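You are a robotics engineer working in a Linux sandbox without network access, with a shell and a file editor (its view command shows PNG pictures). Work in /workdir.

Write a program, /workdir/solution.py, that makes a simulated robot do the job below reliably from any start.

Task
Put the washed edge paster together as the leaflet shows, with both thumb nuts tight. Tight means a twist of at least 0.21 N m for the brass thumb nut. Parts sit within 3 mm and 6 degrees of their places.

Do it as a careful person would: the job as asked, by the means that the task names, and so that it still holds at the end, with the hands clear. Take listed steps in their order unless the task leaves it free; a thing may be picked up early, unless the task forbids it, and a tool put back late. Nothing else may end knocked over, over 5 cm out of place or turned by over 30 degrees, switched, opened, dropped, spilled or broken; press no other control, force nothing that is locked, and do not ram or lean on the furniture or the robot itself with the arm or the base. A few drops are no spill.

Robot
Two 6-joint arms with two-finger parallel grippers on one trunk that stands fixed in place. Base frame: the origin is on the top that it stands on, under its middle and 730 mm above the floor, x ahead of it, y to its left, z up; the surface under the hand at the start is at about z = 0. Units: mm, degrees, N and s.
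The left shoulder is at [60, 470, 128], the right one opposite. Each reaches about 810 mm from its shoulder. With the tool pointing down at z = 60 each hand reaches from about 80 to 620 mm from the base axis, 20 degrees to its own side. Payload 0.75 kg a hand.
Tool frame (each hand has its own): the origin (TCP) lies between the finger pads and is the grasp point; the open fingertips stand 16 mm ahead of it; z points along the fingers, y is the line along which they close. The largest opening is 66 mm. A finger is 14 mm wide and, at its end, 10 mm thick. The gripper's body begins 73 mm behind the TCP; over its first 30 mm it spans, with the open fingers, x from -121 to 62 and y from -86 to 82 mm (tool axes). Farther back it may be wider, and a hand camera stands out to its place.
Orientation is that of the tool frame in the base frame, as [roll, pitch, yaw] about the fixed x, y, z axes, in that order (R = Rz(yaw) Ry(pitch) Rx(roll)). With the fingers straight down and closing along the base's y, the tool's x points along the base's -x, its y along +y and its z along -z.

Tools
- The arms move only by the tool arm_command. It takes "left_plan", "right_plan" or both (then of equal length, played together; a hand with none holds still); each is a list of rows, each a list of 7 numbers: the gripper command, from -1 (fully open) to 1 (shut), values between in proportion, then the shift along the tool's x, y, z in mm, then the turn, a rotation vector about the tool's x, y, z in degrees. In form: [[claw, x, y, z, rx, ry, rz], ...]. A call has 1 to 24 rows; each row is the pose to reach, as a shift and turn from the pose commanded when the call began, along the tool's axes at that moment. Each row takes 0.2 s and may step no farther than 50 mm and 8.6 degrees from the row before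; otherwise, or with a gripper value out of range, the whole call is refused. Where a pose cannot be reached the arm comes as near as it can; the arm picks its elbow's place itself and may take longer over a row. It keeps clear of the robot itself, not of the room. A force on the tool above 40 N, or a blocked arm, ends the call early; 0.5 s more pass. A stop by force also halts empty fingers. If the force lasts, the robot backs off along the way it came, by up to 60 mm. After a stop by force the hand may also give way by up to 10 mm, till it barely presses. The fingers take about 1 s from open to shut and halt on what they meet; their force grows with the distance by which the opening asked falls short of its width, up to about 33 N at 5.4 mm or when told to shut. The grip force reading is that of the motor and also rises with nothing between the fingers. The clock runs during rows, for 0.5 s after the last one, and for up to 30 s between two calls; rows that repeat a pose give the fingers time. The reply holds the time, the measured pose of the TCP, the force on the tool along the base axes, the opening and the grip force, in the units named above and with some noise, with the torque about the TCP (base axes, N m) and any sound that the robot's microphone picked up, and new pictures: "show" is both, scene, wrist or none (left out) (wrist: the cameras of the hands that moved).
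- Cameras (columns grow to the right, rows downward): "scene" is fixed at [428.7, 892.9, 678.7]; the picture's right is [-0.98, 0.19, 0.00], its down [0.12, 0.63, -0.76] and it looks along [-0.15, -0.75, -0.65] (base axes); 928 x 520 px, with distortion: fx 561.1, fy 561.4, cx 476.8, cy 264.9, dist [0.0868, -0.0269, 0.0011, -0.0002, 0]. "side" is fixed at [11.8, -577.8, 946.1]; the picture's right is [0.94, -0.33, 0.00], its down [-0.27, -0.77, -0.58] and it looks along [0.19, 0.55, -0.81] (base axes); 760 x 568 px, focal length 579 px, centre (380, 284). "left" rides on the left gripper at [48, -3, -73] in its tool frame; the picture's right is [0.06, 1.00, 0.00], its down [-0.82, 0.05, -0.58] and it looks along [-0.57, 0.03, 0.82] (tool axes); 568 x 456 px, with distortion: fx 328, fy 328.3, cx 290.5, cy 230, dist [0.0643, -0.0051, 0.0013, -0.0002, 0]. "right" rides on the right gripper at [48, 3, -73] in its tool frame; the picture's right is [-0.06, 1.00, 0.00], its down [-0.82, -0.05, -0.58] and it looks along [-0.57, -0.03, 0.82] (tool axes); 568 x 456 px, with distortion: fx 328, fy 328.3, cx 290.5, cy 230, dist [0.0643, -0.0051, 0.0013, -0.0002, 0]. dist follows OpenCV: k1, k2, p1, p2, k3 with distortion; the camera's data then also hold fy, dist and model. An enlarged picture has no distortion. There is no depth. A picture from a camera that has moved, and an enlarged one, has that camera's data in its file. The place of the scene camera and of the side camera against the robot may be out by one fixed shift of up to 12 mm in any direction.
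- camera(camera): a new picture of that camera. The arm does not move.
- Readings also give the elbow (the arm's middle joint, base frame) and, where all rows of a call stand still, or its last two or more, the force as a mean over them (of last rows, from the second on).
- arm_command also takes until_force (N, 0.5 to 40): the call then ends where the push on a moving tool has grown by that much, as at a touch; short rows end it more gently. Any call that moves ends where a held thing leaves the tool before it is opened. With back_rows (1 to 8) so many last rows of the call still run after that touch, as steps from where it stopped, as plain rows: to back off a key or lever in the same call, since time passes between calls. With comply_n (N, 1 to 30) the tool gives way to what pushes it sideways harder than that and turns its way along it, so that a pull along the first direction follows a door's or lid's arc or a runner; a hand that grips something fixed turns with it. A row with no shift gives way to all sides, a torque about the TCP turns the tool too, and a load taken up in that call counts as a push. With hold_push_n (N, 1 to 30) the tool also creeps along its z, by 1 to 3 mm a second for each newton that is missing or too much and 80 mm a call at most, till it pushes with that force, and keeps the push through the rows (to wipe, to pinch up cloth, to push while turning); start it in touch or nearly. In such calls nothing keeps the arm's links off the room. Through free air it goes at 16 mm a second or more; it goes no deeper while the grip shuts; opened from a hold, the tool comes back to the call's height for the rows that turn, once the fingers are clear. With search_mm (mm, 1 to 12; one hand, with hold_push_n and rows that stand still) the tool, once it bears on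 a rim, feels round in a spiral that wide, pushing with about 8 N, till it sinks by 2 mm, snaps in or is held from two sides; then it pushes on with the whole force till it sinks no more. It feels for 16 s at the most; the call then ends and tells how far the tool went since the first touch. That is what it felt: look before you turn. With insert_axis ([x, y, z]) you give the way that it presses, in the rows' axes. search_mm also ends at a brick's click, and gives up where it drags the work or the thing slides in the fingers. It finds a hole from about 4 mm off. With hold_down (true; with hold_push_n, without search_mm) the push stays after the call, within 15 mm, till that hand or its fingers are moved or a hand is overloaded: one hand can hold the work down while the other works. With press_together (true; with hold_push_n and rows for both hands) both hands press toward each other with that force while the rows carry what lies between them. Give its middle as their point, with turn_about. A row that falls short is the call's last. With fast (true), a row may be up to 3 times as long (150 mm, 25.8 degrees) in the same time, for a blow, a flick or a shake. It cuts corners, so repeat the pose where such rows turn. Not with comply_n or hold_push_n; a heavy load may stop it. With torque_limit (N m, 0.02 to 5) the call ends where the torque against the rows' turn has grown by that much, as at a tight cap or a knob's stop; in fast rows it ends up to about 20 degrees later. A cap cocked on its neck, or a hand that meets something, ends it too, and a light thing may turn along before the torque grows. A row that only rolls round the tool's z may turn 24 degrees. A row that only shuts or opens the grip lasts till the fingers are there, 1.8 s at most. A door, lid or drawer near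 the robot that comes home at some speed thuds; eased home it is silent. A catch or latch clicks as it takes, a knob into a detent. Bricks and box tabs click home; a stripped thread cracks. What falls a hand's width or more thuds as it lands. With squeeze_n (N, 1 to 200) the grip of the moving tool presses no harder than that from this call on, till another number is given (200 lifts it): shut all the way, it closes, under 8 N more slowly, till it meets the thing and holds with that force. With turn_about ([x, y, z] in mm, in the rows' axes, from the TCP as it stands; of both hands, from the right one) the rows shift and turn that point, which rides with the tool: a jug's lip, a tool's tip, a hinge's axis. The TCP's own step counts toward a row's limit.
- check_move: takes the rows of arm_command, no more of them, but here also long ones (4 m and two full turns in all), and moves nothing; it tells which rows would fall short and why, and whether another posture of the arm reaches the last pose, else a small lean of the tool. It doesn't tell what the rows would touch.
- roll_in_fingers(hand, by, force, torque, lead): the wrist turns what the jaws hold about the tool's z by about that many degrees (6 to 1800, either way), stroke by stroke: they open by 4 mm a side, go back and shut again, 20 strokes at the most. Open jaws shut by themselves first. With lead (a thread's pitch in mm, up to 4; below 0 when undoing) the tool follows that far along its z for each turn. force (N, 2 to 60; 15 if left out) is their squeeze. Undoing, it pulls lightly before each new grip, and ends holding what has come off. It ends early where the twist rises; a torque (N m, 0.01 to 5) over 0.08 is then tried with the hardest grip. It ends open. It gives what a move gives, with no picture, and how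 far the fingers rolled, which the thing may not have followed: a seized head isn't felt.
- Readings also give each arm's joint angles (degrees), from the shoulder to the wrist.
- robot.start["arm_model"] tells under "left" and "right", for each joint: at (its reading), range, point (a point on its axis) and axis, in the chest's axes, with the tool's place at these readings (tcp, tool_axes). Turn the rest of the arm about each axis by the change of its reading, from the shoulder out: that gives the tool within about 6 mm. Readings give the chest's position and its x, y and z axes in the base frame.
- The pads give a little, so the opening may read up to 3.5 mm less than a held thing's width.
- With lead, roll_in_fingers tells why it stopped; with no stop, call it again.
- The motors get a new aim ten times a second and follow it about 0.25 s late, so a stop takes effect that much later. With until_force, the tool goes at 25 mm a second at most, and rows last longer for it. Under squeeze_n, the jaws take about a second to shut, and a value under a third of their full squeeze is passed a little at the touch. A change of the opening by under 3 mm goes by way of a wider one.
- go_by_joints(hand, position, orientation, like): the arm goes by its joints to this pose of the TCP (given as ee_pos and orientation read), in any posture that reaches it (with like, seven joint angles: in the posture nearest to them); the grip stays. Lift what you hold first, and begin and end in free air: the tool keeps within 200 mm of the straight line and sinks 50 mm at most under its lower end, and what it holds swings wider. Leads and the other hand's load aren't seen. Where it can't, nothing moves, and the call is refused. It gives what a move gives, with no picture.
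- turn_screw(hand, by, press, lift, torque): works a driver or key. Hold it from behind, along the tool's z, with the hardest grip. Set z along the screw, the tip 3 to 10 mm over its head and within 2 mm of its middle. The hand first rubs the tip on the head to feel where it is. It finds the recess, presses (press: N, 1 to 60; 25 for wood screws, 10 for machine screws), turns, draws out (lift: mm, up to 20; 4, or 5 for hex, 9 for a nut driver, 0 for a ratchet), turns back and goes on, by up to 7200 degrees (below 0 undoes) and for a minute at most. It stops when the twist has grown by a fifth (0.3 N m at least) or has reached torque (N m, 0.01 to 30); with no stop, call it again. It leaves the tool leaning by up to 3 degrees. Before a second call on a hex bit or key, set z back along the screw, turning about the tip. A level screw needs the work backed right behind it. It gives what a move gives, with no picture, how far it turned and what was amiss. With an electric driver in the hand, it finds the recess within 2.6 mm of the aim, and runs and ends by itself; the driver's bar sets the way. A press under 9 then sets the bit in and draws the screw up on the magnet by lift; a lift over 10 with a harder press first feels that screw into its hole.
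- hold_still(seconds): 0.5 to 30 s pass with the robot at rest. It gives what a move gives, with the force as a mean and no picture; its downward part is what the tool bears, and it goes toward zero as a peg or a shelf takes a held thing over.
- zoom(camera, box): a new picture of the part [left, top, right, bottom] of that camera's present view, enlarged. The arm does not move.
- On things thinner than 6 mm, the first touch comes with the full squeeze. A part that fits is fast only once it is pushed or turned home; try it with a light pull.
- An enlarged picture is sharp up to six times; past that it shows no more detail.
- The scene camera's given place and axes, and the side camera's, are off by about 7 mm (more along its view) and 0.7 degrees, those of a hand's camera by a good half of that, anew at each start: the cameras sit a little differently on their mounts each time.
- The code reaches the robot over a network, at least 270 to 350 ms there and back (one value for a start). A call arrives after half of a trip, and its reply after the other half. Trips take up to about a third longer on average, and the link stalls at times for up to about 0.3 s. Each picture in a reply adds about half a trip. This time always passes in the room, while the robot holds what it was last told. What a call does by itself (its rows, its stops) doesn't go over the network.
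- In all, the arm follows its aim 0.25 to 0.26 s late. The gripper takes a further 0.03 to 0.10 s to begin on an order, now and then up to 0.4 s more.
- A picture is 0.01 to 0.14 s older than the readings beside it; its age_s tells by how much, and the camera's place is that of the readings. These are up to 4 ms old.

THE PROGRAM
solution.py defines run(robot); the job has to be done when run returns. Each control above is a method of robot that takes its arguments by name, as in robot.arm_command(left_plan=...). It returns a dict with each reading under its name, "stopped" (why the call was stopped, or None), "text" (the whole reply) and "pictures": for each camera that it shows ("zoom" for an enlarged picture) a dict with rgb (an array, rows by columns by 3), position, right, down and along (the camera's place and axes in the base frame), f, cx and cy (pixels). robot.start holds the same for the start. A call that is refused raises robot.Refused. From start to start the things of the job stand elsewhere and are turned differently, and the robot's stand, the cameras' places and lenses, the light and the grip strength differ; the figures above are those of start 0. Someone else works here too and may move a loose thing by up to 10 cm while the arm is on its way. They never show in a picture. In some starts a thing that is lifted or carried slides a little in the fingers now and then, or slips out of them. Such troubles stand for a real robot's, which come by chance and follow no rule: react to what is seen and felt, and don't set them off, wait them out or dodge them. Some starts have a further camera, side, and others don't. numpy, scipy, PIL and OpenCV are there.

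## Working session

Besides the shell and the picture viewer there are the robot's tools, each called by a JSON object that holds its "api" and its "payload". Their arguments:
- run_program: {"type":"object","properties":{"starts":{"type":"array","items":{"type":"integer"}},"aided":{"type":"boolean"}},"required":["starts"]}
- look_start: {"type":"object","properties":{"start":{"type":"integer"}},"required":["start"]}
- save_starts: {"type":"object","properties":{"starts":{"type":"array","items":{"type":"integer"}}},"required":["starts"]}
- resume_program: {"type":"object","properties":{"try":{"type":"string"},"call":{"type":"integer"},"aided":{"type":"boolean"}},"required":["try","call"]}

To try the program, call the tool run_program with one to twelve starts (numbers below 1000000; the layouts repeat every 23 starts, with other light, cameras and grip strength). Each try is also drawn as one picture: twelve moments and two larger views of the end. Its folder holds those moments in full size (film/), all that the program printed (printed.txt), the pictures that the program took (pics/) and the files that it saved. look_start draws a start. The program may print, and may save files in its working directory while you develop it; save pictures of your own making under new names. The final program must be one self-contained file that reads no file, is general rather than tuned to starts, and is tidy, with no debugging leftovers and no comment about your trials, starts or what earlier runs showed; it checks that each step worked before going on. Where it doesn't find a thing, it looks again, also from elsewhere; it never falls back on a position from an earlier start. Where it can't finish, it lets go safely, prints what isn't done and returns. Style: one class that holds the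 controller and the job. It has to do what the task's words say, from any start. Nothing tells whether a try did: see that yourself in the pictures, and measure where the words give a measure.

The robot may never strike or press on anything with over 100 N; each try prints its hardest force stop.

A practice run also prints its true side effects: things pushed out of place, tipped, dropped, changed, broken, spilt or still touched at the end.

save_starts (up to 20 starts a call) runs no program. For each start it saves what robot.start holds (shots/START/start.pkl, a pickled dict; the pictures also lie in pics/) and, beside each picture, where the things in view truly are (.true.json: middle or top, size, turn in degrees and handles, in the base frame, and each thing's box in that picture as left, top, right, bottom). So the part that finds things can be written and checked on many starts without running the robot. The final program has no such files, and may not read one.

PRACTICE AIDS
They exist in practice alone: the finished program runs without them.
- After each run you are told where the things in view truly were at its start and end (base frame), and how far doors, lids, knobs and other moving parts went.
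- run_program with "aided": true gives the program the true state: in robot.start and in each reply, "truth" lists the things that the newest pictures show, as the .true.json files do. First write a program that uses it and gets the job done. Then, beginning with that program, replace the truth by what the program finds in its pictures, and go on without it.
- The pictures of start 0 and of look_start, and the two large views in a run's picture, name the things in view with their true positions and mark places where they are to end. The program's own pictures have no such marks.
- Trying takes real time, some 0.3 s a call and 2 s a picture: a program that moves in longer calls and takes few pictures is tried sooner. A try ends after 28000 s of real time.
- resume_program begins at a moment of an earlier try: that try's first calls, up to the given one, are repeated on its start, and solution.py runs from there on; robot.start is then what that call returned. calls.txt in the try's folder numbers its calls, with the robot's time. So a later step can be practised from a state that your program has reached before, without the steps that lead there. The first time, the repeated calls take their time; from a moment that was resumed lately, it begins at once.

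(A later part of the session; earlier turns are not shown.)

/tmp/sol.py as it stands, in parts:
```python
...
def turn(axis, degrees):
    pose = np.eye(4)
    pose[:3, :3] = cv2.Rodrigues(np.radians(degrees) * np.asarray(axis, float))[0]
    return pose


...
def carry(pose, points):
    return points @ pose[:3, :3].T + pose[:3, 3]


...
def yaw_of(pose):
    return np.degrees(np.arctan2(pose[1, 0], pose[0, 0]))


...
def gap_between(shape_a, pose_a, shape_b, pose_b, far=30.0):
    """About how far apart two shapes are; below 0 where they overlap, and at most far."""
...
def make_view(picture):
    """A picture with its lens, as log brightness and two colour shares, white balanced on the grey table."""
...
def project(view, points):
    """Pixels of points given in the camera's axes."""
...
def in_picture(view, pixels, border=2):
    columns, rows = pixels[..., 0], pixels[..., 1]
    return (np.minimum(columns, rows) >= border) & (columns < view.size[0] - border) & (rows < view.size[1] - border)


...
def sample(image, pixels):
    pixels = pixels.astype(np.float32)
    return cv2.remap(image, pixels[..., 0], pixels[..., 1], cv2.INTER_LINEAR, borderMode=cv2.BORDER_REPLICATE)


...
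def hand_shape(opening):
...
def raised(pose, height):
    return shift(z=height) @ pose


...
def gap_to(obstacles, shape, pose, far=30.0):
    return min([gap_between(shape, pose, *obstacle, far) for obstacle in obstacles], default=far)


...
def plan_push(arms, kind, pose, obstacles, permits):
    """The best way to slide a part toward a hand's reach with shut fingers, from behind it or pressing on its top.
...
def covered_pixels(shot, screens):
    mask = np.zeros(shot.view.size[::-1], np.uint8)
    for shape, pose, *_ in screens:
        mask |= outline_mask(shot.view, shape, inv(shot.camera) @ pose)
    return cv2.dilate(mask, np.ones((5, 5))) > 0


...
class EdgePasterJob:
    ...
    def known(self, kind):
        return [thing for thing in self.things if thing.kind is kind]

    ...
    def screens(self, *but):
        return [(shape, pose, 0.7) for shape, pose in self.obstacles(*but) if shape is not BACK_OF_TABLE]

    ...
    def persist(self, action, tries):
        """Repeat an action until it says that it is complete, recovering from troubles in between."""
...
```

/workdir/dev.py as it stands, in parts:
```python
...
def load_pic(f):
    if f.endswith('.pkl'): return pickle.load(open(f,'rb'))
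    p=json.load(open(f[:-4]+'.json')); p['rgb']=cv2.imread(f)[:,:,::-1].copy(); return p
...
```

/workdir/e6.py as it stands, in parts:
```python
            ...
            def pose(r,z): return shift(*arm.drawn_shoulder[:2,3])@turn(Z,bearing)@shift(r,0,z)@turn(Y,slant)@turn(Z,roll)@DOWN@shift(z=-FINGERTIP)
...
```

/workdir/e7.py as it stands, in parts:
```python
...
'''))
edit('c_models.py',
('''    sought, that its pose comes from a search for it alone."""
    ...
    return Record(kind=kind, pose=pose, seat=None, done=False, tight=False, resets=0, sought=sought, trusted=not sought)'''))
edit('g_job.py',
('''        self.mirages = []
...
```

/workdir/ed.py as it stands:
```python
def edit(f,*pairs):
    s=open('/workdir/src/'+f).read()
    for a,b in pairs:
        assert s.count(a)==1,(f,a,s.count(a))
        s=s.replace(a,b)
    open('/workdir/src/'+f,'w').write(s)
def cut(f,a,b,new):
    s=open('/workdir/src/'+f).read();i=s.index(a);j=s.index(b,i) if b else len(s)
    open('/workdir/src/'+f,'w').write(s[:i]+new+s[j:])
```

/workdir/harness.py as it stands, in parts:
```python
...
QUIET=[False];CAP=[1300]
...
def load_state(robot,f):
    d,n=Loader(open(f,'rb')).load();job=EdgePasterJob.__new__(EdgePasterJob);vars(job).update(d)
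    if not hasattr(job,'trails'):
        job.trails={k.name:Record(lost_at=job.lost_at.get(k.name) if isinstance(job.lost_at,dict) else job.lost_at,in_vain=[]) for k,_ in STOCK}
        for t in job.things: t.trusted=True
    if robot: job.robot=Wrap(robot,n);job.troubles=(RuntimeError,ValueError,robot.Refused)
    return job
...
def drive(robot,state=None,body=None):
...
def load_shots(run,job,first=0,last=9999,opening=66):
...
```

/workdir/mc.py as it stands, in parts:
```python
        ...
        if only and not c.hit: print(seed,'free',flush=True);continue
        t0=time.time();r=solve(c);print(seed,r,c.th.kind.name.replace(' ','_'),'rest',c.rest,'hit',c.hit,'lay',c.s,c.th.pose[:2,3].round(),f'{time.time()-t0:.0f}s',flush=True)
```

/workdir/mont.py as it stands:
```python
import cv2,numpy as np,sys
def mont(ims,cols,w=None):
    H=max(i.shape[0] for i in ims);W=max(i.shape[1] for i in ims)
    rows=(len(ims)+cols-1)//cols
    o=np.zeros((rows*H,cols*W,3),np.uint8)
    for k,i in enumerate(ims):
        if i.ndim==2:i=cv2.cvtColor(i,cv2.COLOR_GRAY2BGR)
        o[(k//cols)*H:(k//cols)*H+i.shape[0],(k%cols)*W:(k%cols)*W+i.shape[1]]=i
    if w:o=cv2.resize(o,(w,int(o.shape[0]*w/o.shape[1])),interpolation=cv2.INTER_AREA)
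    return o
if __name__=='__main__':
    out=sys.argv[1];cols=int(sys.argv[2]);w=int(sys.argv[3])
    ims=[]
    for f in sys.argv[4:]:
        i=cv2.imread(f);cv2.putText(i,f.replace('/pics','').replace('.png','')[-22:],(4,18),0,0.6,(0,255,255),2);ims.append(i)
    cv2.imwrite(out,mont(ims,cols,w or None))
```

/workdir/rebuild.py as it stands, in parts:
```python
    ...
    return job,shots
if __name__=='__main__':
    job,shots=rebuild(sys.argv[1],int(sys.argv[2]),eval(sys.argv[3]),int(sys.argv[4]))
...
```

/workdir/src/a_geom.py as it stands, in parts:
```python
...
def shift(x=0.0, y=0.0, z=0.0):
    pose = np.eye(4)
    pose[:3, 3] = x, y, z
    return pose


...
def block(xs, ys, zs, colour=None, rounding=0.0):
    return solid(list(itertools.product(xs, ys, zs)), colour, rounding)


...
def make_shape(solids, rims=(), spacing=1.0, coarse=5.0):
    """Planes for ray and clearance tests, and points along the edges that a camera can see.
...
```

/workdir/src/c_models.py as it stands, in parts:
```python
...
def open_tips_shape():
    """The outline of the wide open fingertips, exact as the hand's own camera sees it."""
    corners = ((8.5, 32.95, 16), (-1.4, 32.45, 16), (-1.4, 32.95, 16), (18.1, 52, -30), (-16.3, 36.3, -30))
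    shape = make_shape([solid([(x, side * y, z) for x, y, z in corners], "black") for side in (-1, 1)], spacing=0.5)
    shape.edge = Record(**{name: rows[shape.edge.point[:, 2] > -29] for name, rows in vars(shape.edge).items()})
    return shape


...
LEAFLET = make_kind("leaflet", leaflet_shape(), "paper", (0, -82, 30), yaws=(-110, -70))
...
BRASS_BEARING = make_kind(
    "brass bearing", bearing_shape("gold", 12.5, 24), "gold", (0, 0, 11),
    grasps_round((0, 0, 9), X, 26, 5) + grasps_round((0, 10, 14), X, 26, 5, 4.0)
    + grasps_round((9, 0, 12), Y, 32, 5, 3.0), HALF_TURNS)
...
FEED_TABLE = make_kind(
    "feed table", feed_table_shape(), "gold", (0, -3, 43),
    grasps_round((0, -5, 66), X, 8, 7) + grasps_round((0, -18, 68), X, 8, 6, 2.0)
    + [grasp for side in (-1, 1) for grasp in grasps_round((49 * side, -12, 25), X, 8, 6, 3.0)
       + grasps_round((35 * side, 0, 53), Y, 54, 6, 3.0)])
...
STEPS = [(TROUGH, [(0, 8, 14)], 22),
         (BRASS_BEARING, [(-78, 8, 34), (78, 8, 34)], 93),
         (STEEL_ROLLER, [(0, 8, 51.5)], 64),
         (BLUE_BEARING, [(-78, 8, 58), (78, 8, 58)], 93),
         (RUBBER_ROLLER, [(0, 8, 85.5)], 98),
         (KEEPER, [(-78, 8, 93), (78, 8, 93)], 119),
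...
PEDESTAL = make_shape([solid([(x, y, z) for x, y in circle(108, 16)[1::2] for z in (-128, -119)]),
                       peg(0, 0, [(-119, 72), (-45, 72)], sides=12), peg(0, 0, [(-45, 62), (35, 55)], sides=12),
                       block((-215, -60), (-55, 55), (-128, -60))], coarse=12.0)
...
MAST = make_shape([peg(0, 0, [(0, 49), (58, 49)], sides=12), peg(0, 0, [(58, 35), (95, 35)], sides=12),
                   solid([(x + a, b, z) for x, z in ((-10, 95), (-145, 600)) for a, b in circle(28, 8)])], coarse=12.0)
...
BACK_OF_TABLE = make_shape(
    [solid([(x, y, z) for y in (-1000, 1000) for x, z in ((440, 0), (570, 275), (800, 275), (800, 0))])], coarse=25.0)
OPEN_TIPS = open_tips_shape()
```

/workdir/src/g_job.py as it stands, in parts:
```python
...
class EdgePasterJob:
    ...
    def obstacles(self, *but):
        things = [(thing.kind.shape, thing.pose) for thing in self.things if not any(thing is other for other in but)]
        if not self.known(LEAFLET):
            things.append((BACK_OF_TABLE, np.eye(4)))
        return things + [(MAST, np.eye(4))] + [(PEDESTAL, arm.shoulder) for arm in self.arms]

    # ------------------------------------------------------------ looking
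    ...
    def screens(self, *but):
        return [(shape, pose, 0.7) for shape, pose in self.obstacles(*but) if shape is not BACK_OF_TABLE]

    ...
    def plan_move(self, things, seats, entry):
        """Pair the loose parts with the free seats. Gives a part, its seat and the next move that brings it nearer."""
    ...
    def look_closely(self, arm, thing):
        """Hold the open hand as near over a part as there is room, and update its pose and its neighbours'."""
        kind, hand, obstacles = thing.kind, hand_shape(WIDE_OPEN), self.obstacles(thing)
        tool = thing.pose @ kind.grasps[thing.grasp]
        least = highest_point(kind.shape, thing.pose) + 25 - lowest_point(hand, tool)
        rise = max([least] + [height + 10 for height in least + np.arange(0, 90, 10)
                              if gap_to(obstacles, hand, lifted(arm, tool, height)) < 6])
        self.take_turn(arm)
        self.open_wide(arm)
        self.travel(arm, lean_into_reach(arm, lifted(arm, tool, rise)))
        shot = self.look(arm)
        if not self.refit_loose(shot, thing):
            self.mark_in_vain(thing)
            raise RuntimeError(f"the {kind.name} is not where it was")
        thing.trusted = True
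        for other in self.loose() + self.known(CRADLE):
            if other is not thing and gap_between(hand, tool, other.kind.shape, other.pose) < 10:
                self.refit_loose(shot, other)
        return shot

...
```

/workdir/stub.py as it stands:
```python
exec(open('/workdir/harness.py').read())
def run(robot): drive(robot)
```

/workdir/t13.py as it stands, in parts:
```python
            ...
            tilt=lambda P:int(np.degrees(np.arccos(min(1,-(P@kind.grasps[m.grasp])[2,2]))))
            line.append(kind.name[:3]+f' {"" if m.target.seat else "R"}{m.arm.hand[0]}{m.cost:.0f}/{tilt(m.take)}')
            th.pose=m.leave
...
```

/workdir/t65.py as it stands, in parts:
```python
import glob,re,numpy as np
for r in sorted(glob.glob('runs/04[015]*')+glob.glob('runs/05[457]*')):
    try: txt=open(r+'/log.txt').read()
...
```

```bash
cd /workdir; sed 's/\[[0-9]*\]//g' runs/063_start171/log.txt | grep -v "^    \|calibration\|vantage" | cut -c1-170 | head -120
```

```text
frame: [np.float32(0.76), np.float32(0.34), np.float32(0.19), np.float32(0.15)]
fingers: 0.96 [ 1.1  2.2 -5.9  0.   0.  -0. ]
left errors 2.1 [257.81 -84.84] -86.12328782304591
fingers: 0.95 [-3.9  1.   2.2 -0.2 -0.1 -0.2]
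right errors 2.4 [263.43 -79.93] -85.5546508772574
  leaflet: 0.79@[571. -55.   1.]
  cradle: 0.50@[ 373. -316.   -0.] 0.19@[ 360. -301.   -0.] 0.09@[ 390. -299.    0.]
  feed table: 0.87@[392. 143.   0.] 0.49@[381. 146.   0.] 0.15@[425. 169.  -0.]
  wiper: 0.91@[235. 103.   1.] 0.39@[225. 101.   0.] 0.13@[250.  99.  -0.]
  steel roller: 0.49@[ 343. -321.   27.] 0.14@[ 308. -319.   23.] 0.12@[404. 703.  18.]
  blue bearing: 0.81@[131. -60.   0.] 0.74@[124. 177.  -0.] 0.40@[122. 176.  -0.]
  blue bearing: 0.74@[124. 177.  -0.] 0.40@[122. 176.  -0.] 0.24@[119. 176.   0.]
  thumb nut: 0.91@[ 254. -258.    1.] 0.91@[  89. -223.   -0.] 0.64@[  88. -223.   20.]
  thumb nut: 0.91@[  89. -223.   -0.] 0.64@[  88. -223.   20.] 0.61@[  86. -231.    5.]
  brass bearing: 0.72@[ 61. 287.   0.] 0.67@[537. 243.  -0.] 0.66@[537. 243.  -0.]
  brass bearing: 0.67@[537. 243.  -0.] 0.66@[537. 243.  -0.] 0.38@[538. 242.  -0.]
  trough: 0.86@[271. 286.   0.] 0.42@[266. 294.  -0.] 0.39@[596. 625.  -0.]
  rubber roller: 0.42@[666. 609.  14.] 0.32@[ 447. -219.   19.] 0.27@[ 444. -112.   22.]
  keeper plate: 0.90@[ 173. -288.   -0.] 0.83@[84. -6. -0.] 0.32@[468. 634.   0.]
  keeper plate: 0.83@[84. -6. -0.] 0.32@[468. 634.   0.] 0.27@[473. 647.  -0.]
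  rubber roller: 0.69@[ 442. -193.   21.] 0.36@[549. 607.  18.] 0.25@[675. 590.  16.]
== call 60 t=173.3 trough
trough: left hand, cost 1.0, to the frame
  trough: 1.00 of 219 [-0.6 -0.3  0.3 -0.  -0.1  0.1]
  hollow 0.8153403
  at the part [-0.5  0.3 -0.2 -0.1 -0.   0.1]
  closed to 54.1 on 55
  held trough: 0.86 of 247 [-0.9  0.2  0.6 -0.6  0.8 -0.4] 54.1
  held trough: 0.84 of 247 [ 0.1  0.3  0.6  0.1 -0.4  0.2] 54.1
  frame: 0.81 of 182 [ 0.8 -0.4  0.2  0.   0.  -0.1]
  room 5.4
  held trough: 0.88 of 248 [-0.   0.   0.   0.   0.1 -0. ] 54.1
  frame: 0.74 of 385 [-0.6 -0.6  0.5 -0.   0.1 -0. ]
  room 5.4
  held trough: 0.84 of 266 [-1.1 -0.1 -0.6 -0.1  5.1  0.1] 54.2
  frame: 0.78 of 396 [ 0.   0.1  0.6 -0.   0.  -0. ]
  room 3.2
== call 119 t=285.0 trough
  frame: 0.81 of 400 [-0.1  1.   0.3  0.1  0.   0. ]
  seated trough: 1.00 of 164 [ 0.5  0.5  0.2 -0.3 -0.3 -0.1]
== call 122 t=289.2 trough
== call 122 t=289.2 brass bearing
brass bearing: left hand, cost 0.8, to the frame
  brass bearing: 0.75 of 400 [ 0.9 -0.6 -1.  -0.1  0.  -2.6]
  at the part [ 0.4 -0.4  0.  -0.1  0.2 -0. ]
  closed to 25.7 on 26
  held brass bearing: 0.82 of 400 [ 1.3  0.2 -0.9  0.   0.1 -0.1] 25.7
   SAID 143 stopped in row 9 (left hand): the held thing left the tool; the commanded pose is now the measured one
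Trouble: the left hand was held up: stopped in row 9 (left hand): the held thing left the tool; the commanded pose is now the measured one.
== call 144 t=323.9 brass bearing
  brass bearing: 0.71@[ 32. 298.  -0.] 0.70@[ 32. 298.  -0.] 0.66@[ 32. 298.  24.]
brass bearing: left hand, cost 1.0, to the frame
  brass bearing: 0.00 of 400 [-0.5 -1.4  0.  -0.  -0.  -0.4]
Trouble: the brass bearing is not where it was.
== call 167 t=356.1 brass bearing
  brass bearing: 0.65@[613. 218.  -0.] 0.65@[613. 218.   0.] 0.64@[613. 218.  -0.]
brass bearing: left hand, cost 1.1, to the frame
  brass bearing: 0.80 of 400 [ 1.2  1.3 -0.4 -0.1 -0.  -0.1]
  at the part [ 0.4  0.7  0.2 -0.1  0.1  0.2]
  closed to 25.8 on 26
  held brass bearing: 0.80 of 400 [-0.2  0.2 -0.5  0.   0.6 -0.2] 25.8
  held brass bearing: 0.79 of 400 [ 0.1 -0.  -0.3 -0.1 -0.2 -0. ] 25.8
  frame: 0.77 of 400 [-0.4 -1.   0.2  0.  -0.   0.1]
  room 5.1
  held brass bearing: 0.75 of 400 [-0.1  0.   0.1 -0.1  0.2 -0.1] 25.8
  frame: 0.73 of 337 [ 0.1  0.4  0.3  0.1 -0.1  0.1]
  room 5.1
== call 211 t=420.9 brass bearing
  frame: 0.86 of 400 [-0.1 -0.2  0.4  0.  -0.  -0. ]
  seated brass bearing: 0.63 of 371 [ 0.4  0.4 -1.1 -0.7  0.3  0.2]
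== call 214 t=425.0 brass bearing
brass bearing: left hand, cost 10.8, to the table
   SAID 217 stopped in row 11 (left hand): the force on the tool passed its limit at 44 N (the readings are from after the stop); the commanded pose is now the measured o
Trouble: the left hand was held up: stopped in row 11 (left hand): the force on the tool passed its limit at 44 N (the readings are from after the stop); the commanded po
== call 218 t=447.3 brass bearing
  brass bearing: 0.77@[613. 218.   0.] 0.76@[613. 218.   0.] 0.76@[613. 219.  -0.]
brass bearing: left hand, cost 7.2, to the table
  brass bearing: 0.87 of 390 [-0.6  1.  -0.2 -0.   0.1 -1.1]
   SAID 230 stopped in row 6 (left hand): the force on the tool passed its limit at 46 N (the readings are from after the stop); the commanded pose is now the measured on
Trouble: the left hand was held up: stopped in row 6 (left hand): the force on the tool passed its limit at 46 N (the readings are from after the stop); the commanded pos
== call 231 t=482.5 brass bearing
  brass bearing: 0.72@[613. 218.   0.] 0.72@[613. 218.   0.] 0.59@[613. 218.  24.]
brass bearing: left hand, cost 9.9, to the table
  brass bearing: 0.87 of 390 [-0.3  0.7 -0.5 -0.   0.  -0.7]
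   SAID 242 stopped in row 6 (left hand): the force on the tool passed its limit at 48 N (the readings are from after the stop); the commanded pose is now the measured on
Trouble: the left hand was held up: stopped in row 6 (left hand): the force on the tool passed its limit at 48 N (the readings are from after the stop); the commanded pos
== call 243 t=513.1 brass bearing
  brass bearing: 0.73@[613. 218.   0.] 0.72@[613. 218.  -0.] 0.58@[613. 218.  24.]
brass bearing: left hand, cost 10.4, to the table
  brass bearing: 0.00 of 0 [0. 0. 0. 0. 0. 0.]
Trouble: the brass bearing is not where it was.
== call 253 t=540.3 brass bearing
  brass bearing: 0.63@[613. 217.  -1.] 0.63@[613. 217.  -1.] 0.51@[613. 217.  23.]
brass bearing: left hand, cost 9.6, to the table
   SAID 259 stopped in row 13 (left hand): the force on the tool passed its limit at 44 N (the readings are from after the stop); the commanded pose is now the measured o
Trouble: the left hand was held up: stopped in row 13 (left hand): the force on the tool passed its limit at 44 N (the readings are from after the stop); the commanded po
== call 259 t=557.5 brass bearing
  brass bearing: 0.66@[613. 217.  -0.] 0.66@[613. 217.  -1.] 0.52@[613. 218.  24.]
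brass bearing: left hand, cost 13.5, to the table
   SAID 266 stopped in row 19 (left hand): the force on the tool passed its limit at 40 N (the readings are from after the stop); the commanded pose is now the measured o
Trouble: the left hand was held up: stopped in row 19 (left hand): the force on the tool passed its limit at 40 N (the readings are from after the stop); the commanded po
== call 267 t=585.0 brass bearing
  brass bearing: 0.61@[613. 218.  -0.] 0.60@[613. 218.   0.] 0.46@[613. 218.  24.]
brass bearing: left hand, cost 12.0, to the table
  brass bearing: 0.86 of 388 [-0.3  1.1 -0.2 -0.   0.1 -1.6]
Trouble: something is in the way of the left hand.
== call 278 t=614.8 brass bearing
  brass bearing: 0.58@[613. 218.  -0.] 0.58@[613. 218.   0.] 0.46@[613. 218.  24.]
brass bearing: left hand, cost 12.8, to the table
  brass bearing: 0.00 of 0 [0. 0. 0. 0. 0. 0.]
Trouble: the brass bearing is not where it was.
== call 288 t=640.9 brass bearing
  brass bearing: 0.53@[613. 217.  -1.] 0.52@[613. 217.  -1.] 0.41@[613. 218.  23.]
brass bearing: left hand, cost 16.1, to the table
   SAID 295 stopped in row 20 (left hand): the force on the tool passed its limit at 46 N (the readings are from after the stop); the commanded pose is now the measured o
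Trouble: the left hand was held up: stopped in row 20 (left hand): the force on the tool passed its limit at 46 N (the readings are from after the stop); the commanded po
== call 296 t=668.3 brass bearing
  brass bearing: 0.49@[613. 218.  -0.] 0.48@[613. 218.   0.] 0.33@[613. 218.  24.]
brass bearing: left hand, cost 14.5, to the table
  brass bearing: 0.86 of 388 [-0.2  1.  -0.1 -0.   0.1 -1.6]
```

View /workdir/runs/063_start171/film.png

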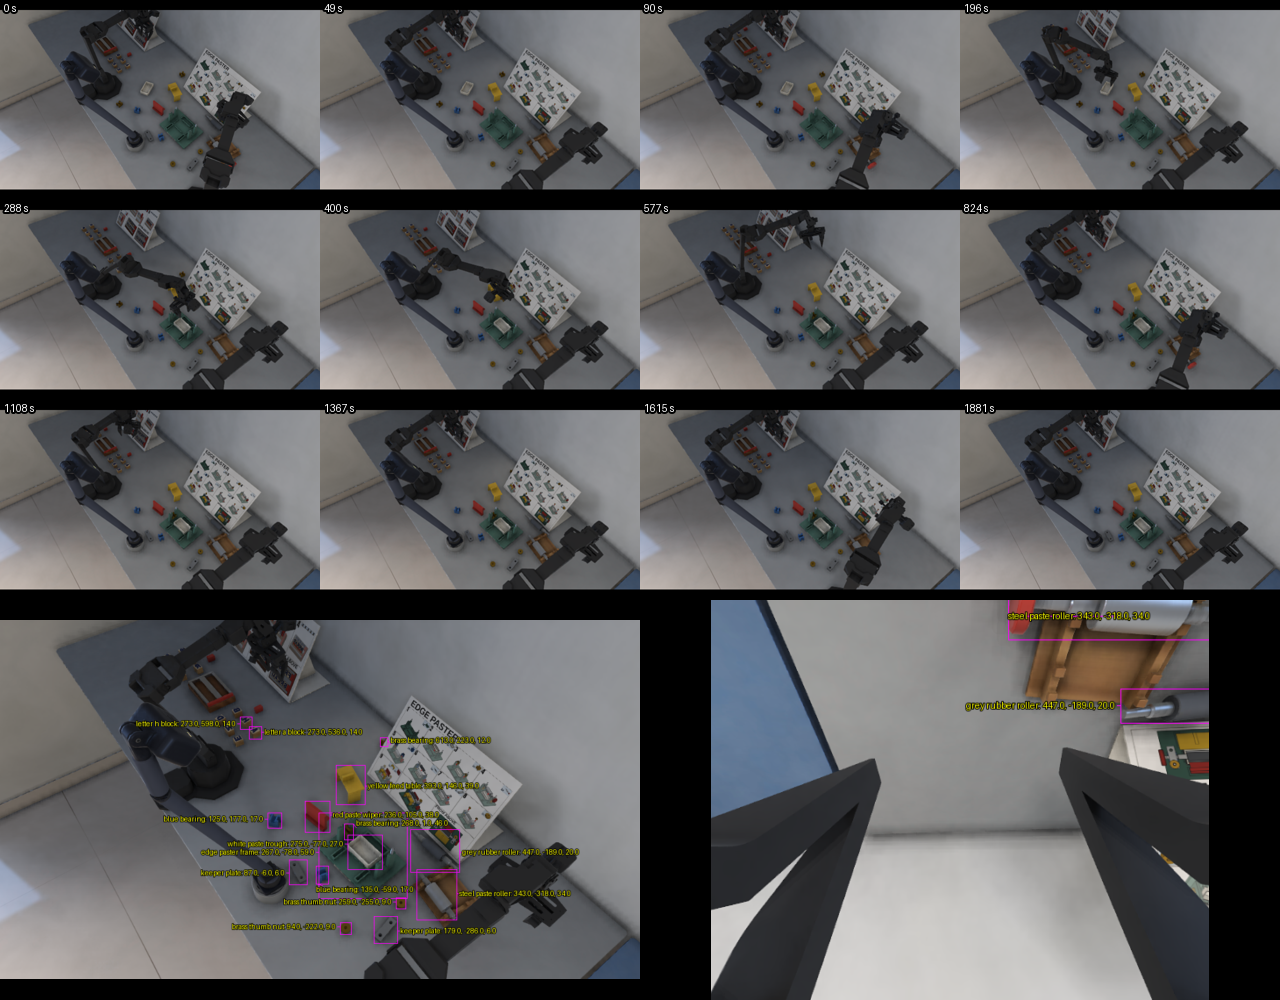

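```bash
cd /workdir; export OMP_NUM_THREADS=1; grep "force on the tool passed" runs/063_start171/replies.txt | cut -c1-110; cat > t74.py <<'EOF'
exec(open('/workdir/harness.py').read())
QUIET[0]=True
for n in (218,231,243,259,267,296):
    job=load_state(None,f'runs/063_start171/f/state{n}.pkl')
    print(n,[s.round(0) for s in job.shunned[-1:]][0][:3].tolist() if 0 else '',end=' ')
    tool=job.shunned[-1];h=hand_shape(66);c=carry(tool,h.corners)
    L=job.known(LEAFLET)[0]
    print('tool',tool[:3,3].round(),'z axis',tool[:3,2].round(2),'x axis',tool[:3,0].round(2),'max x',c[:,0].max().round(),'gap leaflet',round(gap_between(h,tool,L.kind.shape,L.pose,100)))
print(L.pose[:3,3],yaw_of(L.pose),carry(L.pose,L.kind.shape.corners)[:,0].max())
EOF
python3 t74.py; python3 - <<'EOF'
import json,glob
for n in range(23):
    items={}
    for f in glob.glob(f'/workdir/shots/{n}/pics/*.true.json'):
        for t in json.load(open(f))['things']: items[t['name'],tuple(t['centre'])]=t
    L=[t for t in items.values() if t['name']=='leaflet'];A=[t for t in items.values() if t['name']=='letter a block'];F=[t for t in items.values() if 'frame' in t['name']]
    print(n,[(t['centre'][:2],t['yaw']) for t in L],[t['centre'][:2] for t in A],F[0]['centre'][:2],max(t['centre'][0] for t in items.values() if t['name']!='leaflet'))
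EOF
python3 -c "
import pickle;s=pickle.load(open('/workdir/shots/10/start.pkl','rb'));print(s.keys());print(s['text'][:1500])"
```

```text
217 arm_command t=444.5 left pos=[612.5, 219.9, 88.4] F=[7.9, -2.3, 5.5] op=66.0 gf=0.0 stop=stopped in row 11
230 arm_command t=478.7 left pos=[612.1, 236.3, 40.8] F=[9.6, -3.4, 3.4] op=45.6 gf=0.1 stop=stopped in row 6 
242 arm_command t=509.5 left pos=[613.3, 235.9, 53.5] F=[-9.7, 2.8, 0.0] op=45.6 gf=0.1 stop=stopped in row 6 
259 arm_command t=557.5 left pos=[609.0, 229.1, 158.1] F=[1.9, 0.2, 3.8] op=65.7 gf=0.0 stop=stopped in row 13
266 arm_command t=581.8 left pos=[611.0, 220.5, 77.6] F=[10.0, -4.1, 2.5] op=65.7 gf=0.1 stop=stopped in row 1
295 arm_command t=665.3 left pos=[612.8, 220.1, 90.8] F=[-5.6, 1.1, 7.6] op=65.5 gf=0.1 stop=stopped in row 20
306 arm_command t=691.6 left pos=[613.9, 235.4, 55.6] F=[0.8, -0.1, 3.1] op=45.9 gf=0.2 stop=stopped in row 3 
218  tool [613. 216.  20.] z axis [-0.08 -0.49 -0.87] x axis [-0.14 -0.85  0.5 ] max x 704.0 gap leaflet 39
231  tool [615. 233.  22.] z axis [-0.05 -0.34 -0.94] x axis [-0.14 -0.93  0.34] max x 703.0 gap leaflet 41
243  tool [615. 233.  22.] z axis [-0.05 -0.34 -0.94] x axis [-0.14 -0.93  0.34] max x 703.0 gap leaflet 40
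259  tool [616. 231.  21.] z axis [-0.12 -0.63 -0.76] x axis [ 0.14  0.75 -0.64] max x 710.0 gap leaflet 46
267  tool [612. 216.  20.] z axis [-0.09 -0.49 -0.86] x axis [-0.15 -0.85  0.5 ] max x 704.0 gap leaflet 38
296  tool [613. 216.  20.] z axis [-0.09 -0.49 -0.86] x axis [-0.15 -0.85  0.5 ] max x 704.0 gap leaflet 38
[571.4  -55.39   1.05] -90.69026121122704 669.8435624601923
0 [([574.0, 50.0], -90.0)] [] [329.0, 101.0] 455.0
1 [([624.0, 6.0], -90.0)] [] [258.0, 18.0] 477.0
2 [([614.0, -8.0], -88.0)] [] [359.0, 34.0] 513.0
3 [] [[323.0, 486.0]] [352.0, -127.0] 483.0
4 [] [[273.0, 536.0]] [229.0, -85.0] 401.0
5 [] [[323.0, 486.0]] [311.0, -67.0] 526.0
6 [([624.0, -50.0], -90.0)] [] [312.0, -50.0] 453.0
7 [([625.0, 33.0], -90.0)] [] [273.0, 30.0] 515.0
8 [] [[323.0, 486.0]] [312.0, -100.0] 532.0
9 [] [[323.0, 486.0]] [322.0, -98.0] 471.0
10 [] [[273.0, 536.0]] [267.0, -78.0] 537.0
11 [([619.0, 2.0], -91.0)] [] [354.0, -1.0] 542.0
12 [] [[323.0, 586.0]] [196.0, -177.0] 646.0
13 [([605.0, 66.0], -90.0)] [] [323.0, -22.0] 553.0
14 [([624.0, -50.0], -90.0)] [] [400.0, -23.0] 446.0
15 [([610.0, 4.0], -89.0)] [] [337.0, -14.0] 475.0
16 [([617.0, 48.0], -89.0)] [] [314.0, 30.0] 457.0
17 [] [[323.0, 486.0]] [186.0, -66.0] 495.0
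18 [([623.0, -71.0], -90.0)] [] [312.0, -108.0] 537.0
19 [] [] [293.0, -74.0] 459.0
20 [([620.0, -9.0], -91.0)] [] [259.0, 20.0] 465.0
21 [([612.0, 3.0], -86.0)] [] [224.0, 8.0] 571.0
22 [([616.0, -10.0], -89.0)] [] [294.0, 24.0] 543.0
dict_keys(['stopped', 'text', 't', 'left_ee_pos', 'left_orientation', 'left_wrist_force', 'left_wrist_torque', 'left_opening', 'left_grasp_force', 'left_joint angles', 'left_elbow', 'right_ee_pos', 'right_orientation', 'right_wrist_force', 'right_wrist_torque', 'right_opening', 'right_grasp_force', 'right_joint angles', 'right_elbow', 'chest position', 'chest axes', 'pictures', 'arm_model'])
t: 0.0
left_ee_pos: [300.0, 470.8, 306.8]
left_orientation: [180.0, -0.6, -179.9]
left_wrist_force: [-0.2, 0.8, -0.7]
left_wrist_torque: [0.01, -0.03, -0.02]
left_opening: 66.1
left_grasp_force: 0.2
left_joint angles: [-0.2, -20.2, 0.0, 95.4, 0.0, 105.4, -0.1]
left_elbow: [11.0, 466.6, 430.7]
right_ee_pos: [328.7, -343.6, 311.9]
right_orientation: [-179.6, -0.6, -179.9]
right_wrist_force: [0.1, 0.2, -0.3]
right_wrist_torque: [-0.06, 0.01, -0.03]
right_opening: 66.0
right_grasp_force: 0.0
right_joint angles: [25.3, -9.4, 0.0, 84.4, -0.1, 105.7, 25.2]
right_elbow: [70.9, -464.8, 432.9]
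chest position: [0.2, -0.0, 128.0]
chest axes: [[1.0, 0.0004, 0.0], [-0.0004, 1.0, 0.0], [0.0, 0.0, 1.0]]
```

```bash
cd /workdir; export OMP_NUM_THREADS=1; cat > t75.py <<'EOF'
exec(open('/workdir/harness.py').read())
QUIET[0]=True
ims=[]
for run in sorted(glob.glob('runs/063*')):
    r=os.path.basename(run);st=sorted(glob.glob(run+'/f/state*.pkl'),key=lambda f:int(f.split('state')[1][:-4]))[0];n=int(st.split('state')[1][:-4])
    job=load_state(None,st);shots=load_shots(r,job,0,n);L=job.known(LEAFLET)[0];back=carry(L.pose,L.kind.shape.corners)[:,0].max()
    xs=np.arange(620,790,2.0);ys=np.r_[np.arange(-520,L.pose[1,3]-240,10),np.arange(L.pose[1,3]+240,460,10)]
    P=np.array([[(x,y,0) for x in xs] for y in ys]);tot=np.zeros(len(xs));cnt=0
    for s in shots:
        px=project(s.view,carry(inv(s.camera),P));ok=(in_picture(s.view,px)&(sample(np.uint8(covered_pixels(s,[s.fingers]+job.screens())),px)==0)).all(axis=1)
        if ok.any(): v=sample(s.view.tone,px)[...,0][ok];tot+=(v-v[:,:1]).sum(0);cnt+=ok.sum()
    print(r,'leaflet back',back.round(),'yaw',round(yaw_of(L.pose)),'darkest line',xs[np.argmin(tot)],cnt,(tot.min()/max(cnt,1)).round(2))
EOF
python3 t75.py
```

```text
063_start171 leaflet back 670.0 yaw -91 darkest line 692.0 62 -0.53
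063_start172 leaflet back 713.0 yaw -91 darkest line 738.0 28 -0.54
063_start173 leaflet back 719.0 yaw -90 darkest line 740.0 50 -0.29
063_start174 leaflet back 697.0 yaw -90 darkest line 740.0 37 -0.51
063_start175 leaflet back 725.0 yaw -90 darkest line 748.0 45 -0.4
063_start176 leaflet back 712.0 yaw -89 darkest line 742.0 41 -0.46
063_start177 leaflet back 721.0 yaw -89 darkest line 746.0 8 -0.27
063_start178 leaflet back 708.0 yaw -92 darkest line 740.0 34 -0.5
063_start179 leaflet back 728.0 yaw -91 darkest line 752.0 9 -0.28
063_start180 leaflet back 676.0 yaw -85 darkest line 698.0 17 -0.54
```

```bash
cd /workdir; export OMP_NUM_THREADS=1; grep -n "def gap_between" -A14 src/a_geom.py; cat > e9.py <<'EOF'
from ed import *
edit('c_models.py',
('''OPEN_TIPS = open_tips_shape()''','''# The wall, counted from the rear edge of the leaflet that stands before it.
WALL = make_shape([block((15, 300), (-1000, 1000), (0, 900))], coarse=500.0)
OPEN_TIPS = open_tips_shape()'''))
edit('g_job.py',
('''        things = [(thing.kind.shape, thing.pose) for thing in self.things if not any(thing is other for other in but)]
        if not self.known(LEAFLET):
            things.append((BACK_OF_TABLE, np.eye(4)))
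        return things + [(MAST, np.eye(4))] + [(PEDESTAL, arm.shoulder) for arm in self.arms]
''','''        """The shape and pose of everything that is known to be in the way; last, of the back of the table."""
        things = [(thing.kind.shape, thing.pose) for thing in self.things if not any(thing is other for other in but)]
        body = [(MAST, np.eye(4))] + [(PEDESTAL, arm.shoulder) for arm in self.arms]
        wall = [(WALL, shift(carry(thing.pose, LEAFLET.shape.corners)[:, 0].max())) for thing in self.known(LEAFLET)]
        return things + body + (wall or [(BACK_OF_TABLE, np.eye(4))])
'''),
('for shape, pose in self.obstacles(*but) if shape is not BACK_OF_TABLE]','for shape, pose in self.obstacles(*but)[:-1]]'),
('''        thing.trusted = True
''','''        thing.trusted, self.trails[kind.name].in_vain = True, []
'''))
EOF
python3 e9.py; cat > t76.py <<'EOF'
exec(open('/workdir/harness.py').read())
QUIET[0]=True
job=load_state(None,'runs/063_start171/f/state214.pkl');job.permits=clear_of_body
th=[t for t in job.known(BRASS_BEARING) if not t.seat][0];print(th.pose[:3,3],yaw_of(th.pose))
seats=[s for s in STEPS[1][1] if all(t.seat!=s for t in job.known(BRASS_BEARING))]
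for i in range(4):
    t0=time.time();_,seat,m=job.plan_move([th],seats,93);print('plan',time.time()-t0)
    if m:
        tool=m.take@th.kind.grasps[m.grasp];print(tool[:3,2].round(2),gap_to(job.obstacles(th),hand_shape(40),tool))
        if m.into_frame: break
        th.pose=m.leave
    else:
        p=plan_push(job.arms,th.kind,th.pose,job.obstacles(th),job.permits);print('push',time.time()-t0,p and (p.start[:3,3].round(),p.start[:3,2].round(2),p.stroke.round(),p.press))
        if not p: break
        th.pose=shift(*p.stroke)@th.pose
# layout 12's feed table
L=[l for l in open('runs/063_start173/log.txt') if 'feed table' in l and ('==' in l or 'cost' in l)];print(L)
job=load_state(None,f"runs/063_start173/f/state{L[0].split()[2]}.pkl");job.permits=clear_of_body
th=job.known(FEED_TABLE)[0];_,seat,m=job.plan_move([th],STEPS[7][1],26);tool=m.take@th.kind.grasps[m.grasp];print(tool[:3,2].round(2),gap_to(job.obstacles(th),hand_shape(40),tool))
# neighbour's leaflet
v=make_view(load_pic('shots/166/pics/000_scene.png'))
for px in ((207,328),(0,420),(412,237),(563,170)):
    d=cv2.undistortPoints(np.array([[px]],float),np.array([[v.focal[0],0,v.centre[0]],[0,v.focal[1],v.centre[1]],[0,0,1]]),v.dist)[0,0];r=v.pose[:3,:3]@np.r_[d,1];print(px,(v.pose[:3,3]-r*v.pose[2,3]/r[2]).round())
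EOF
python3 t76.py
```

```text
166:def gap_between(shape_a, pose_a, shape_b, pose_b, far=30.0):
167-    """About how far apart two shapes are; below 0 where they overlap, and at most far."""
168-    if np.linalg.norm(carry(pose_a, shape_a.middle) - carry(pose_b, shape_b.middle)) > (
169-            shape_a.radius + shape_b.radius + far):
170-        return far
171-    gap, between = far, inv(pose_b) @ pose_a
172-    for shape, points in ((shape_b, carry(between, shape_a.wire)), (shape_a, carry(inv(between), shape_b.wire))):
173-        points = points[((points > shape.low - gap) & (points < shape.high + gap)).all(axis=1)]
174-        if len(points):
175-            gap = min(gap, -depth_inside(shape, points).max())
176-    return gap
177-
178-
179-def hidden_by(shape, eye, points, margin=0.0):
180-    """Whether the shape, grown by margin, lies between the eye and each point (all in the shape's axes)."""
[613.11 217.62  -0.26] 80.50117944324494
plan 2.152570962905884
push 3.84651517868042 (array([633., 253.,  22.]), array([ 0.35, -0.61, -0.71]), array([-48., -48.,   0.]), 0)
brass bearing: left hand, cost 6.5, to the table
plan 2.294600248336792
[-0.08 -0.49 -0.87] 16.43162994779405
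brass bearing: right hand, cost 0.4, to the frame
plan 0.2829270362854004
[ 0. -0. -1.] 20.970312008276984
['== call 600 t=1100.8 feed table\n', 'feed table: left hand, cost 1.5, to the table\n', '== call 626 t=1151.3 feed table\n', 'feed table: right hand, cost 0.1, to the frame\n', '== call 652 t=1203.4 feed table\n', '== call 655 t=1207.3 feed table\n']
feed table: left hand, cost 1.7, to the table
[ 0.34  0.03 -0.94] 7.503471520025101
(207, 328) [507. 551.   0.]
(0, 420) [515. 866.   0.]
(412, 237) [495. 125.   0.]
(563, 170) [ 480. -286.   -0.]
```

```bash
cd /workdir; cat > solution.py <<'EOF'
exec(open('/workdir/harness.py').read())
def body(job): print('The end',job.persist(functools.partial(job.advance,*STEPS[1]),14))
def run(robot): drive(robot, state='/workdir/runs/063_start171/f/state214.pkl', body=body)
EOF
```

```text
(no output)
```

{"api": "resume_program", "payload": {"try": "063_start171", "call": 214, "aided": true}}

```text
start 171: the program ran to its end; ended at 596 s after 87 calls; force stops 0; side effects: none; picture: runs/064_start171/film.png
truly, at the start (base frame, mm): edge paster frame middle [267.0, -78.0, 59.0], turned -85.0 degrees; white paste trough middle [271.0, 288.0, 13.0], turned 31.0 degrees; brass bearing middle [537.0, 248.0, 12.0], turned -97.0 degrees; blue bearing middle [135.0, -59.0, 17.0], turned -14.0 degrees; keeper plate middle [87.0, -6.0, 6.0], turned -8.0 degrees; brass bearing middle [62.0, 286.0, 12.0], turned 102.0 degrees; blue bearing middle [125.0, 177.0, 17.0], turned -142.0 degrees; keeper plate middle [179.0, -286.0, 6.0], turned -78.0 degrees; steel paste roller middle [343.0, -318.0, 34.0], turned -97.0 degrees; grey rubber roller middle [447.0, -189.0, 20.0], turned 90.0 degrees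; red paste wiper middle [236.0, 105.0, 38.0], turned 100.0 degrees; yellow feed table middle [393.0, 146.0, 39.0], turned -104.0 degrees; brass thumb nut middle [94.0, -222.0, 9.0], turned 174.0 degrees; brass thumb nut middle [259.0, -255.0, 9.0], turned -147.0 degrees; roller cradle middle [379.0, -312.0, 18.0], turned -97.0 degrees; letter a block middle [273.0, 536.0, 14.0], turned -90.0 degrees
truly, at the end (base frame, mm): edge paster frame middle [267.0, -78.0, 59.0], turned -85.0 degrees; white paste trough middle [275.0, -77.0, 27.0], turned 95.0 degrees; brass bearing middle [282.0, -155.0, 46.0], turned 95.0 degrees; blue bearing middle [135.0, -59.0, 17.0], turned -14.0 degrees; keeper plate middle [87.0, -6.0, 6.0], turned -8.0 degrees; brass bearing middle [268.0, 1.0, 46.0], turned -85.0 degrees; blue bearing middle [125.0, 177.0, 17.0], turned -142.0 degrees; keeper plate middle [179.0, -286.0, 6.0], turned -78.0 degrees; steel paste roller middle [343.0, -318.0, 34.0], turned -97.0 degrees; grey rubber roller middle [447.0, -189.0, 20.0], turned 90.0 degrees; red paste wiper middle [236.0, 105.0, 38.0], turned 100.0 degrees; yellow feed table middle [393.0, 146.0, 39.0], turned -104.0 degrees; brass thumb nut middle [94.0, -222.0, 9.0], turned 174.0 degrees; brass thumb nut middle [259.0, -255.0, 9.0], turned -147.0 degrees; roller cradle middle [379.0, -312.0, 18.0], turned -97.0 degrees; letter a block middle [273.0, 536.0, 14.0], turned -90.0 degrees
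The end True 
real 126 cpu 27 calls 301
```

```bash
cd /workdir; export OMP_NUM_THREADS=1; cat > t77.py <<'EOF'
exec(open('/workdir/harness.py').read())
QUIET[0]=True
def permits(arm,tool,opening):
    h=hand_shape(opening)
    return all(gap_between(h,raised(tool,z),MAST,np.eye(4))>(13 if z<1 else 3) and gap_between(h,raised(tool,z),PEDESTAL,arm.shoulder)>22 for z in (0,40))
ST={}
for run in sorted(glob.glob('runs/05[457]*')+glob.glob('runs/063*')):
    fs=sorted(glob.glob(run+'/f/state*.pkl'),key=lambda f:int(f.split('state')[1][:-4]))
    if fs and int(fs[0].split('state')[1][:-4])<100: ST[int(run.split('start')[1])%23]=fs[0]
def scene(seed):
    rng=np.random.default_rng(seed);s=rng.choice(sorted(ST));job=load_state(None,ST[s]);job.permits=permits
    order=[(k,seats,j,e) for k,seats,e in STEPS for j in range(len(seats))];n=int(rng.integers(len(order)))
    for k,seats,j,e in order[:n]:
        c=[t for t in job.known(k) if not t.seat]
        if c: t=c[int(rng.integers(len(c)))];t.seat=seats[j];t.pose=job.frame.pose@shift(*seats[j])
    kind,seats,j,entry=order[n];c=[t for t in job.known(kind) if not t.seat]
    if not c: return None
    th=c[int(rng.integers(len(c)))];obs=job.obstacles(th)
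    pose=shift(*turn(Z,rng.uniform(0,360))[:3,0]*rng.uniform(55,100))@th.pose
    if gap_to(obs,kind.shape,pose)<12: return None
    L=job.known(LEAFLET)[0]
    near=[n for n,g,lim in (('wall',gap_to(obs[-1:],kind.shape,pose,200),130),('leaflet',gap_between(kind.shape,pose,L.kind.shape,L.pose,100),50),('body',gap_to(obs[-4:-1],kind.shape,pose,100),40)) if g<lim]
    if not near: return None
    th.pose=pose
    return Record(job=job,th=th,seats=seats[j:j+1],entry=entry,near=near,s=s)
def solve(c):
    out=[];job,th=c.job,c.th
    with contextlib.redirect_stdout(io.StringIO()):
        for i in range(5):
            _,seat,m=job.plan_move([th],c.seats,c.entry)
            if m:
                out.append(f'{m.cost:.0f}')
                if m.into_frame: return out+['OK']
                th.pose=m.leave
            else:
                p=plan_push(job.arms,th.kind,th.pose,job.obstacles(th),permits)
                if not p: return out+['DEAD']
                out.append('drag' if p.press else 'push');th.pose=shift(*p.stroke*PUSH/(PUSH+8))@th.pose
    return out+['LONG']
if __name__=='__main__':
    print(sorted(ST))
    for seed in eval(sys.argv[1]):
        c=scene(seed)
        if c is None: continue
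        t0=time.time();p=c.th.pose[:2,3].round();r=solve(c);print(seed,*r,c.th.kind.name.replace(' ','_'),c.near,'lay',c.s,p,f'{time.time()-t0:.0f}s',flush=True)
EOF
nohup nice -n 19 timeout 2400 python3 t77.py "range(3000)" > mc4.txt 2>&1 &
cp -r src old/c14; cp stub.py solution.py; sleep 45; cat mc4.txt
```

```text
[0, 1, 2, 3, 4, 5, 6, 7, 8, 9, 10, 11, 12, 13, 14, 15, 16, 17, 18, 19, 20, 21, 22]
15 3 OK thumb_nut ['wall', 'leaflet'] lay 21 [ 652. -243.] 1s
22 1 OK blue_bearing ['leaflet'] lay 17 [467.  65.] 0s
24 4 0 OK blue_bearing ['body'] lay 8 [76. 19.] 3s
26 0 OK rubber_roller ['wall'] lay 19 [ 540. -432.] 0s
31 0 0 OK feed_table ['wall'] lay 12 [567. 336.] 2s
37 1 OK thumb_nut ['body'] lay 3 [ 187. -409.] 0s
38 0 OK rubber_roller ['wall'] lay 5 [ 512. -580.] 0s
45 18 9 OK keeper_plate ['body'] lay 21 [207. 401.] 11s
58 push 1 OK blue_bearing ['body'] lay 11 [197. 482.] 8s
62 1 OK keeper_plate ['body'] lay 10 [64. 78.] 0s
69 2 OK keeper_plate ['body'] lay 1 [ 196. -356.] 0s
79 0 OK feed_table ['wall'] lay 2 [567. 441.] 0s
99 1 OK rubber_roller ['body'] lay 22 [ 108. -300.] 0s
100 0 OK thumb_nut ['leaflet'] lay 17 [ 462. -119.] 1s
117 1 0 OK feed_table ['body'] lay 3 [188. 394.] 2s
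121 2 OK keeper_plate ['body'] lay 6 [  86. -311.] 0s
125 2 OK feed_table ['leaflet'] lay 10 [418. 197.] 0s
158 1 OK wiper ['body'] lay 9 [97. 45.] 0s
173 2 OK trough ['body'] lay 19 [ 32. 112.] 0s
179 0 OK feed_table ['wall'] lay 22 [603. 367.] 0s
196 1 0 OK feed_table ['wall', 'leaflet'] lay 5 [576. 221.] 2s
200 3 OK keeper_plate ['leaflet'] lay 0 [ 492. -229.] 0s
205 3 0 OK feed_table ['wall'] lay 12 [678. 390.] 2s
206 1 0 OK feed_table ['wall'] lay 12 [610. 407.] 2s
215 2 OK feed_table ['leaflet'] lay 19 [379.  58.] 0s
221 3 2 OK blue_bearing ['wall', 'leaflet'] lay 8 [602. 148.] 5s
```

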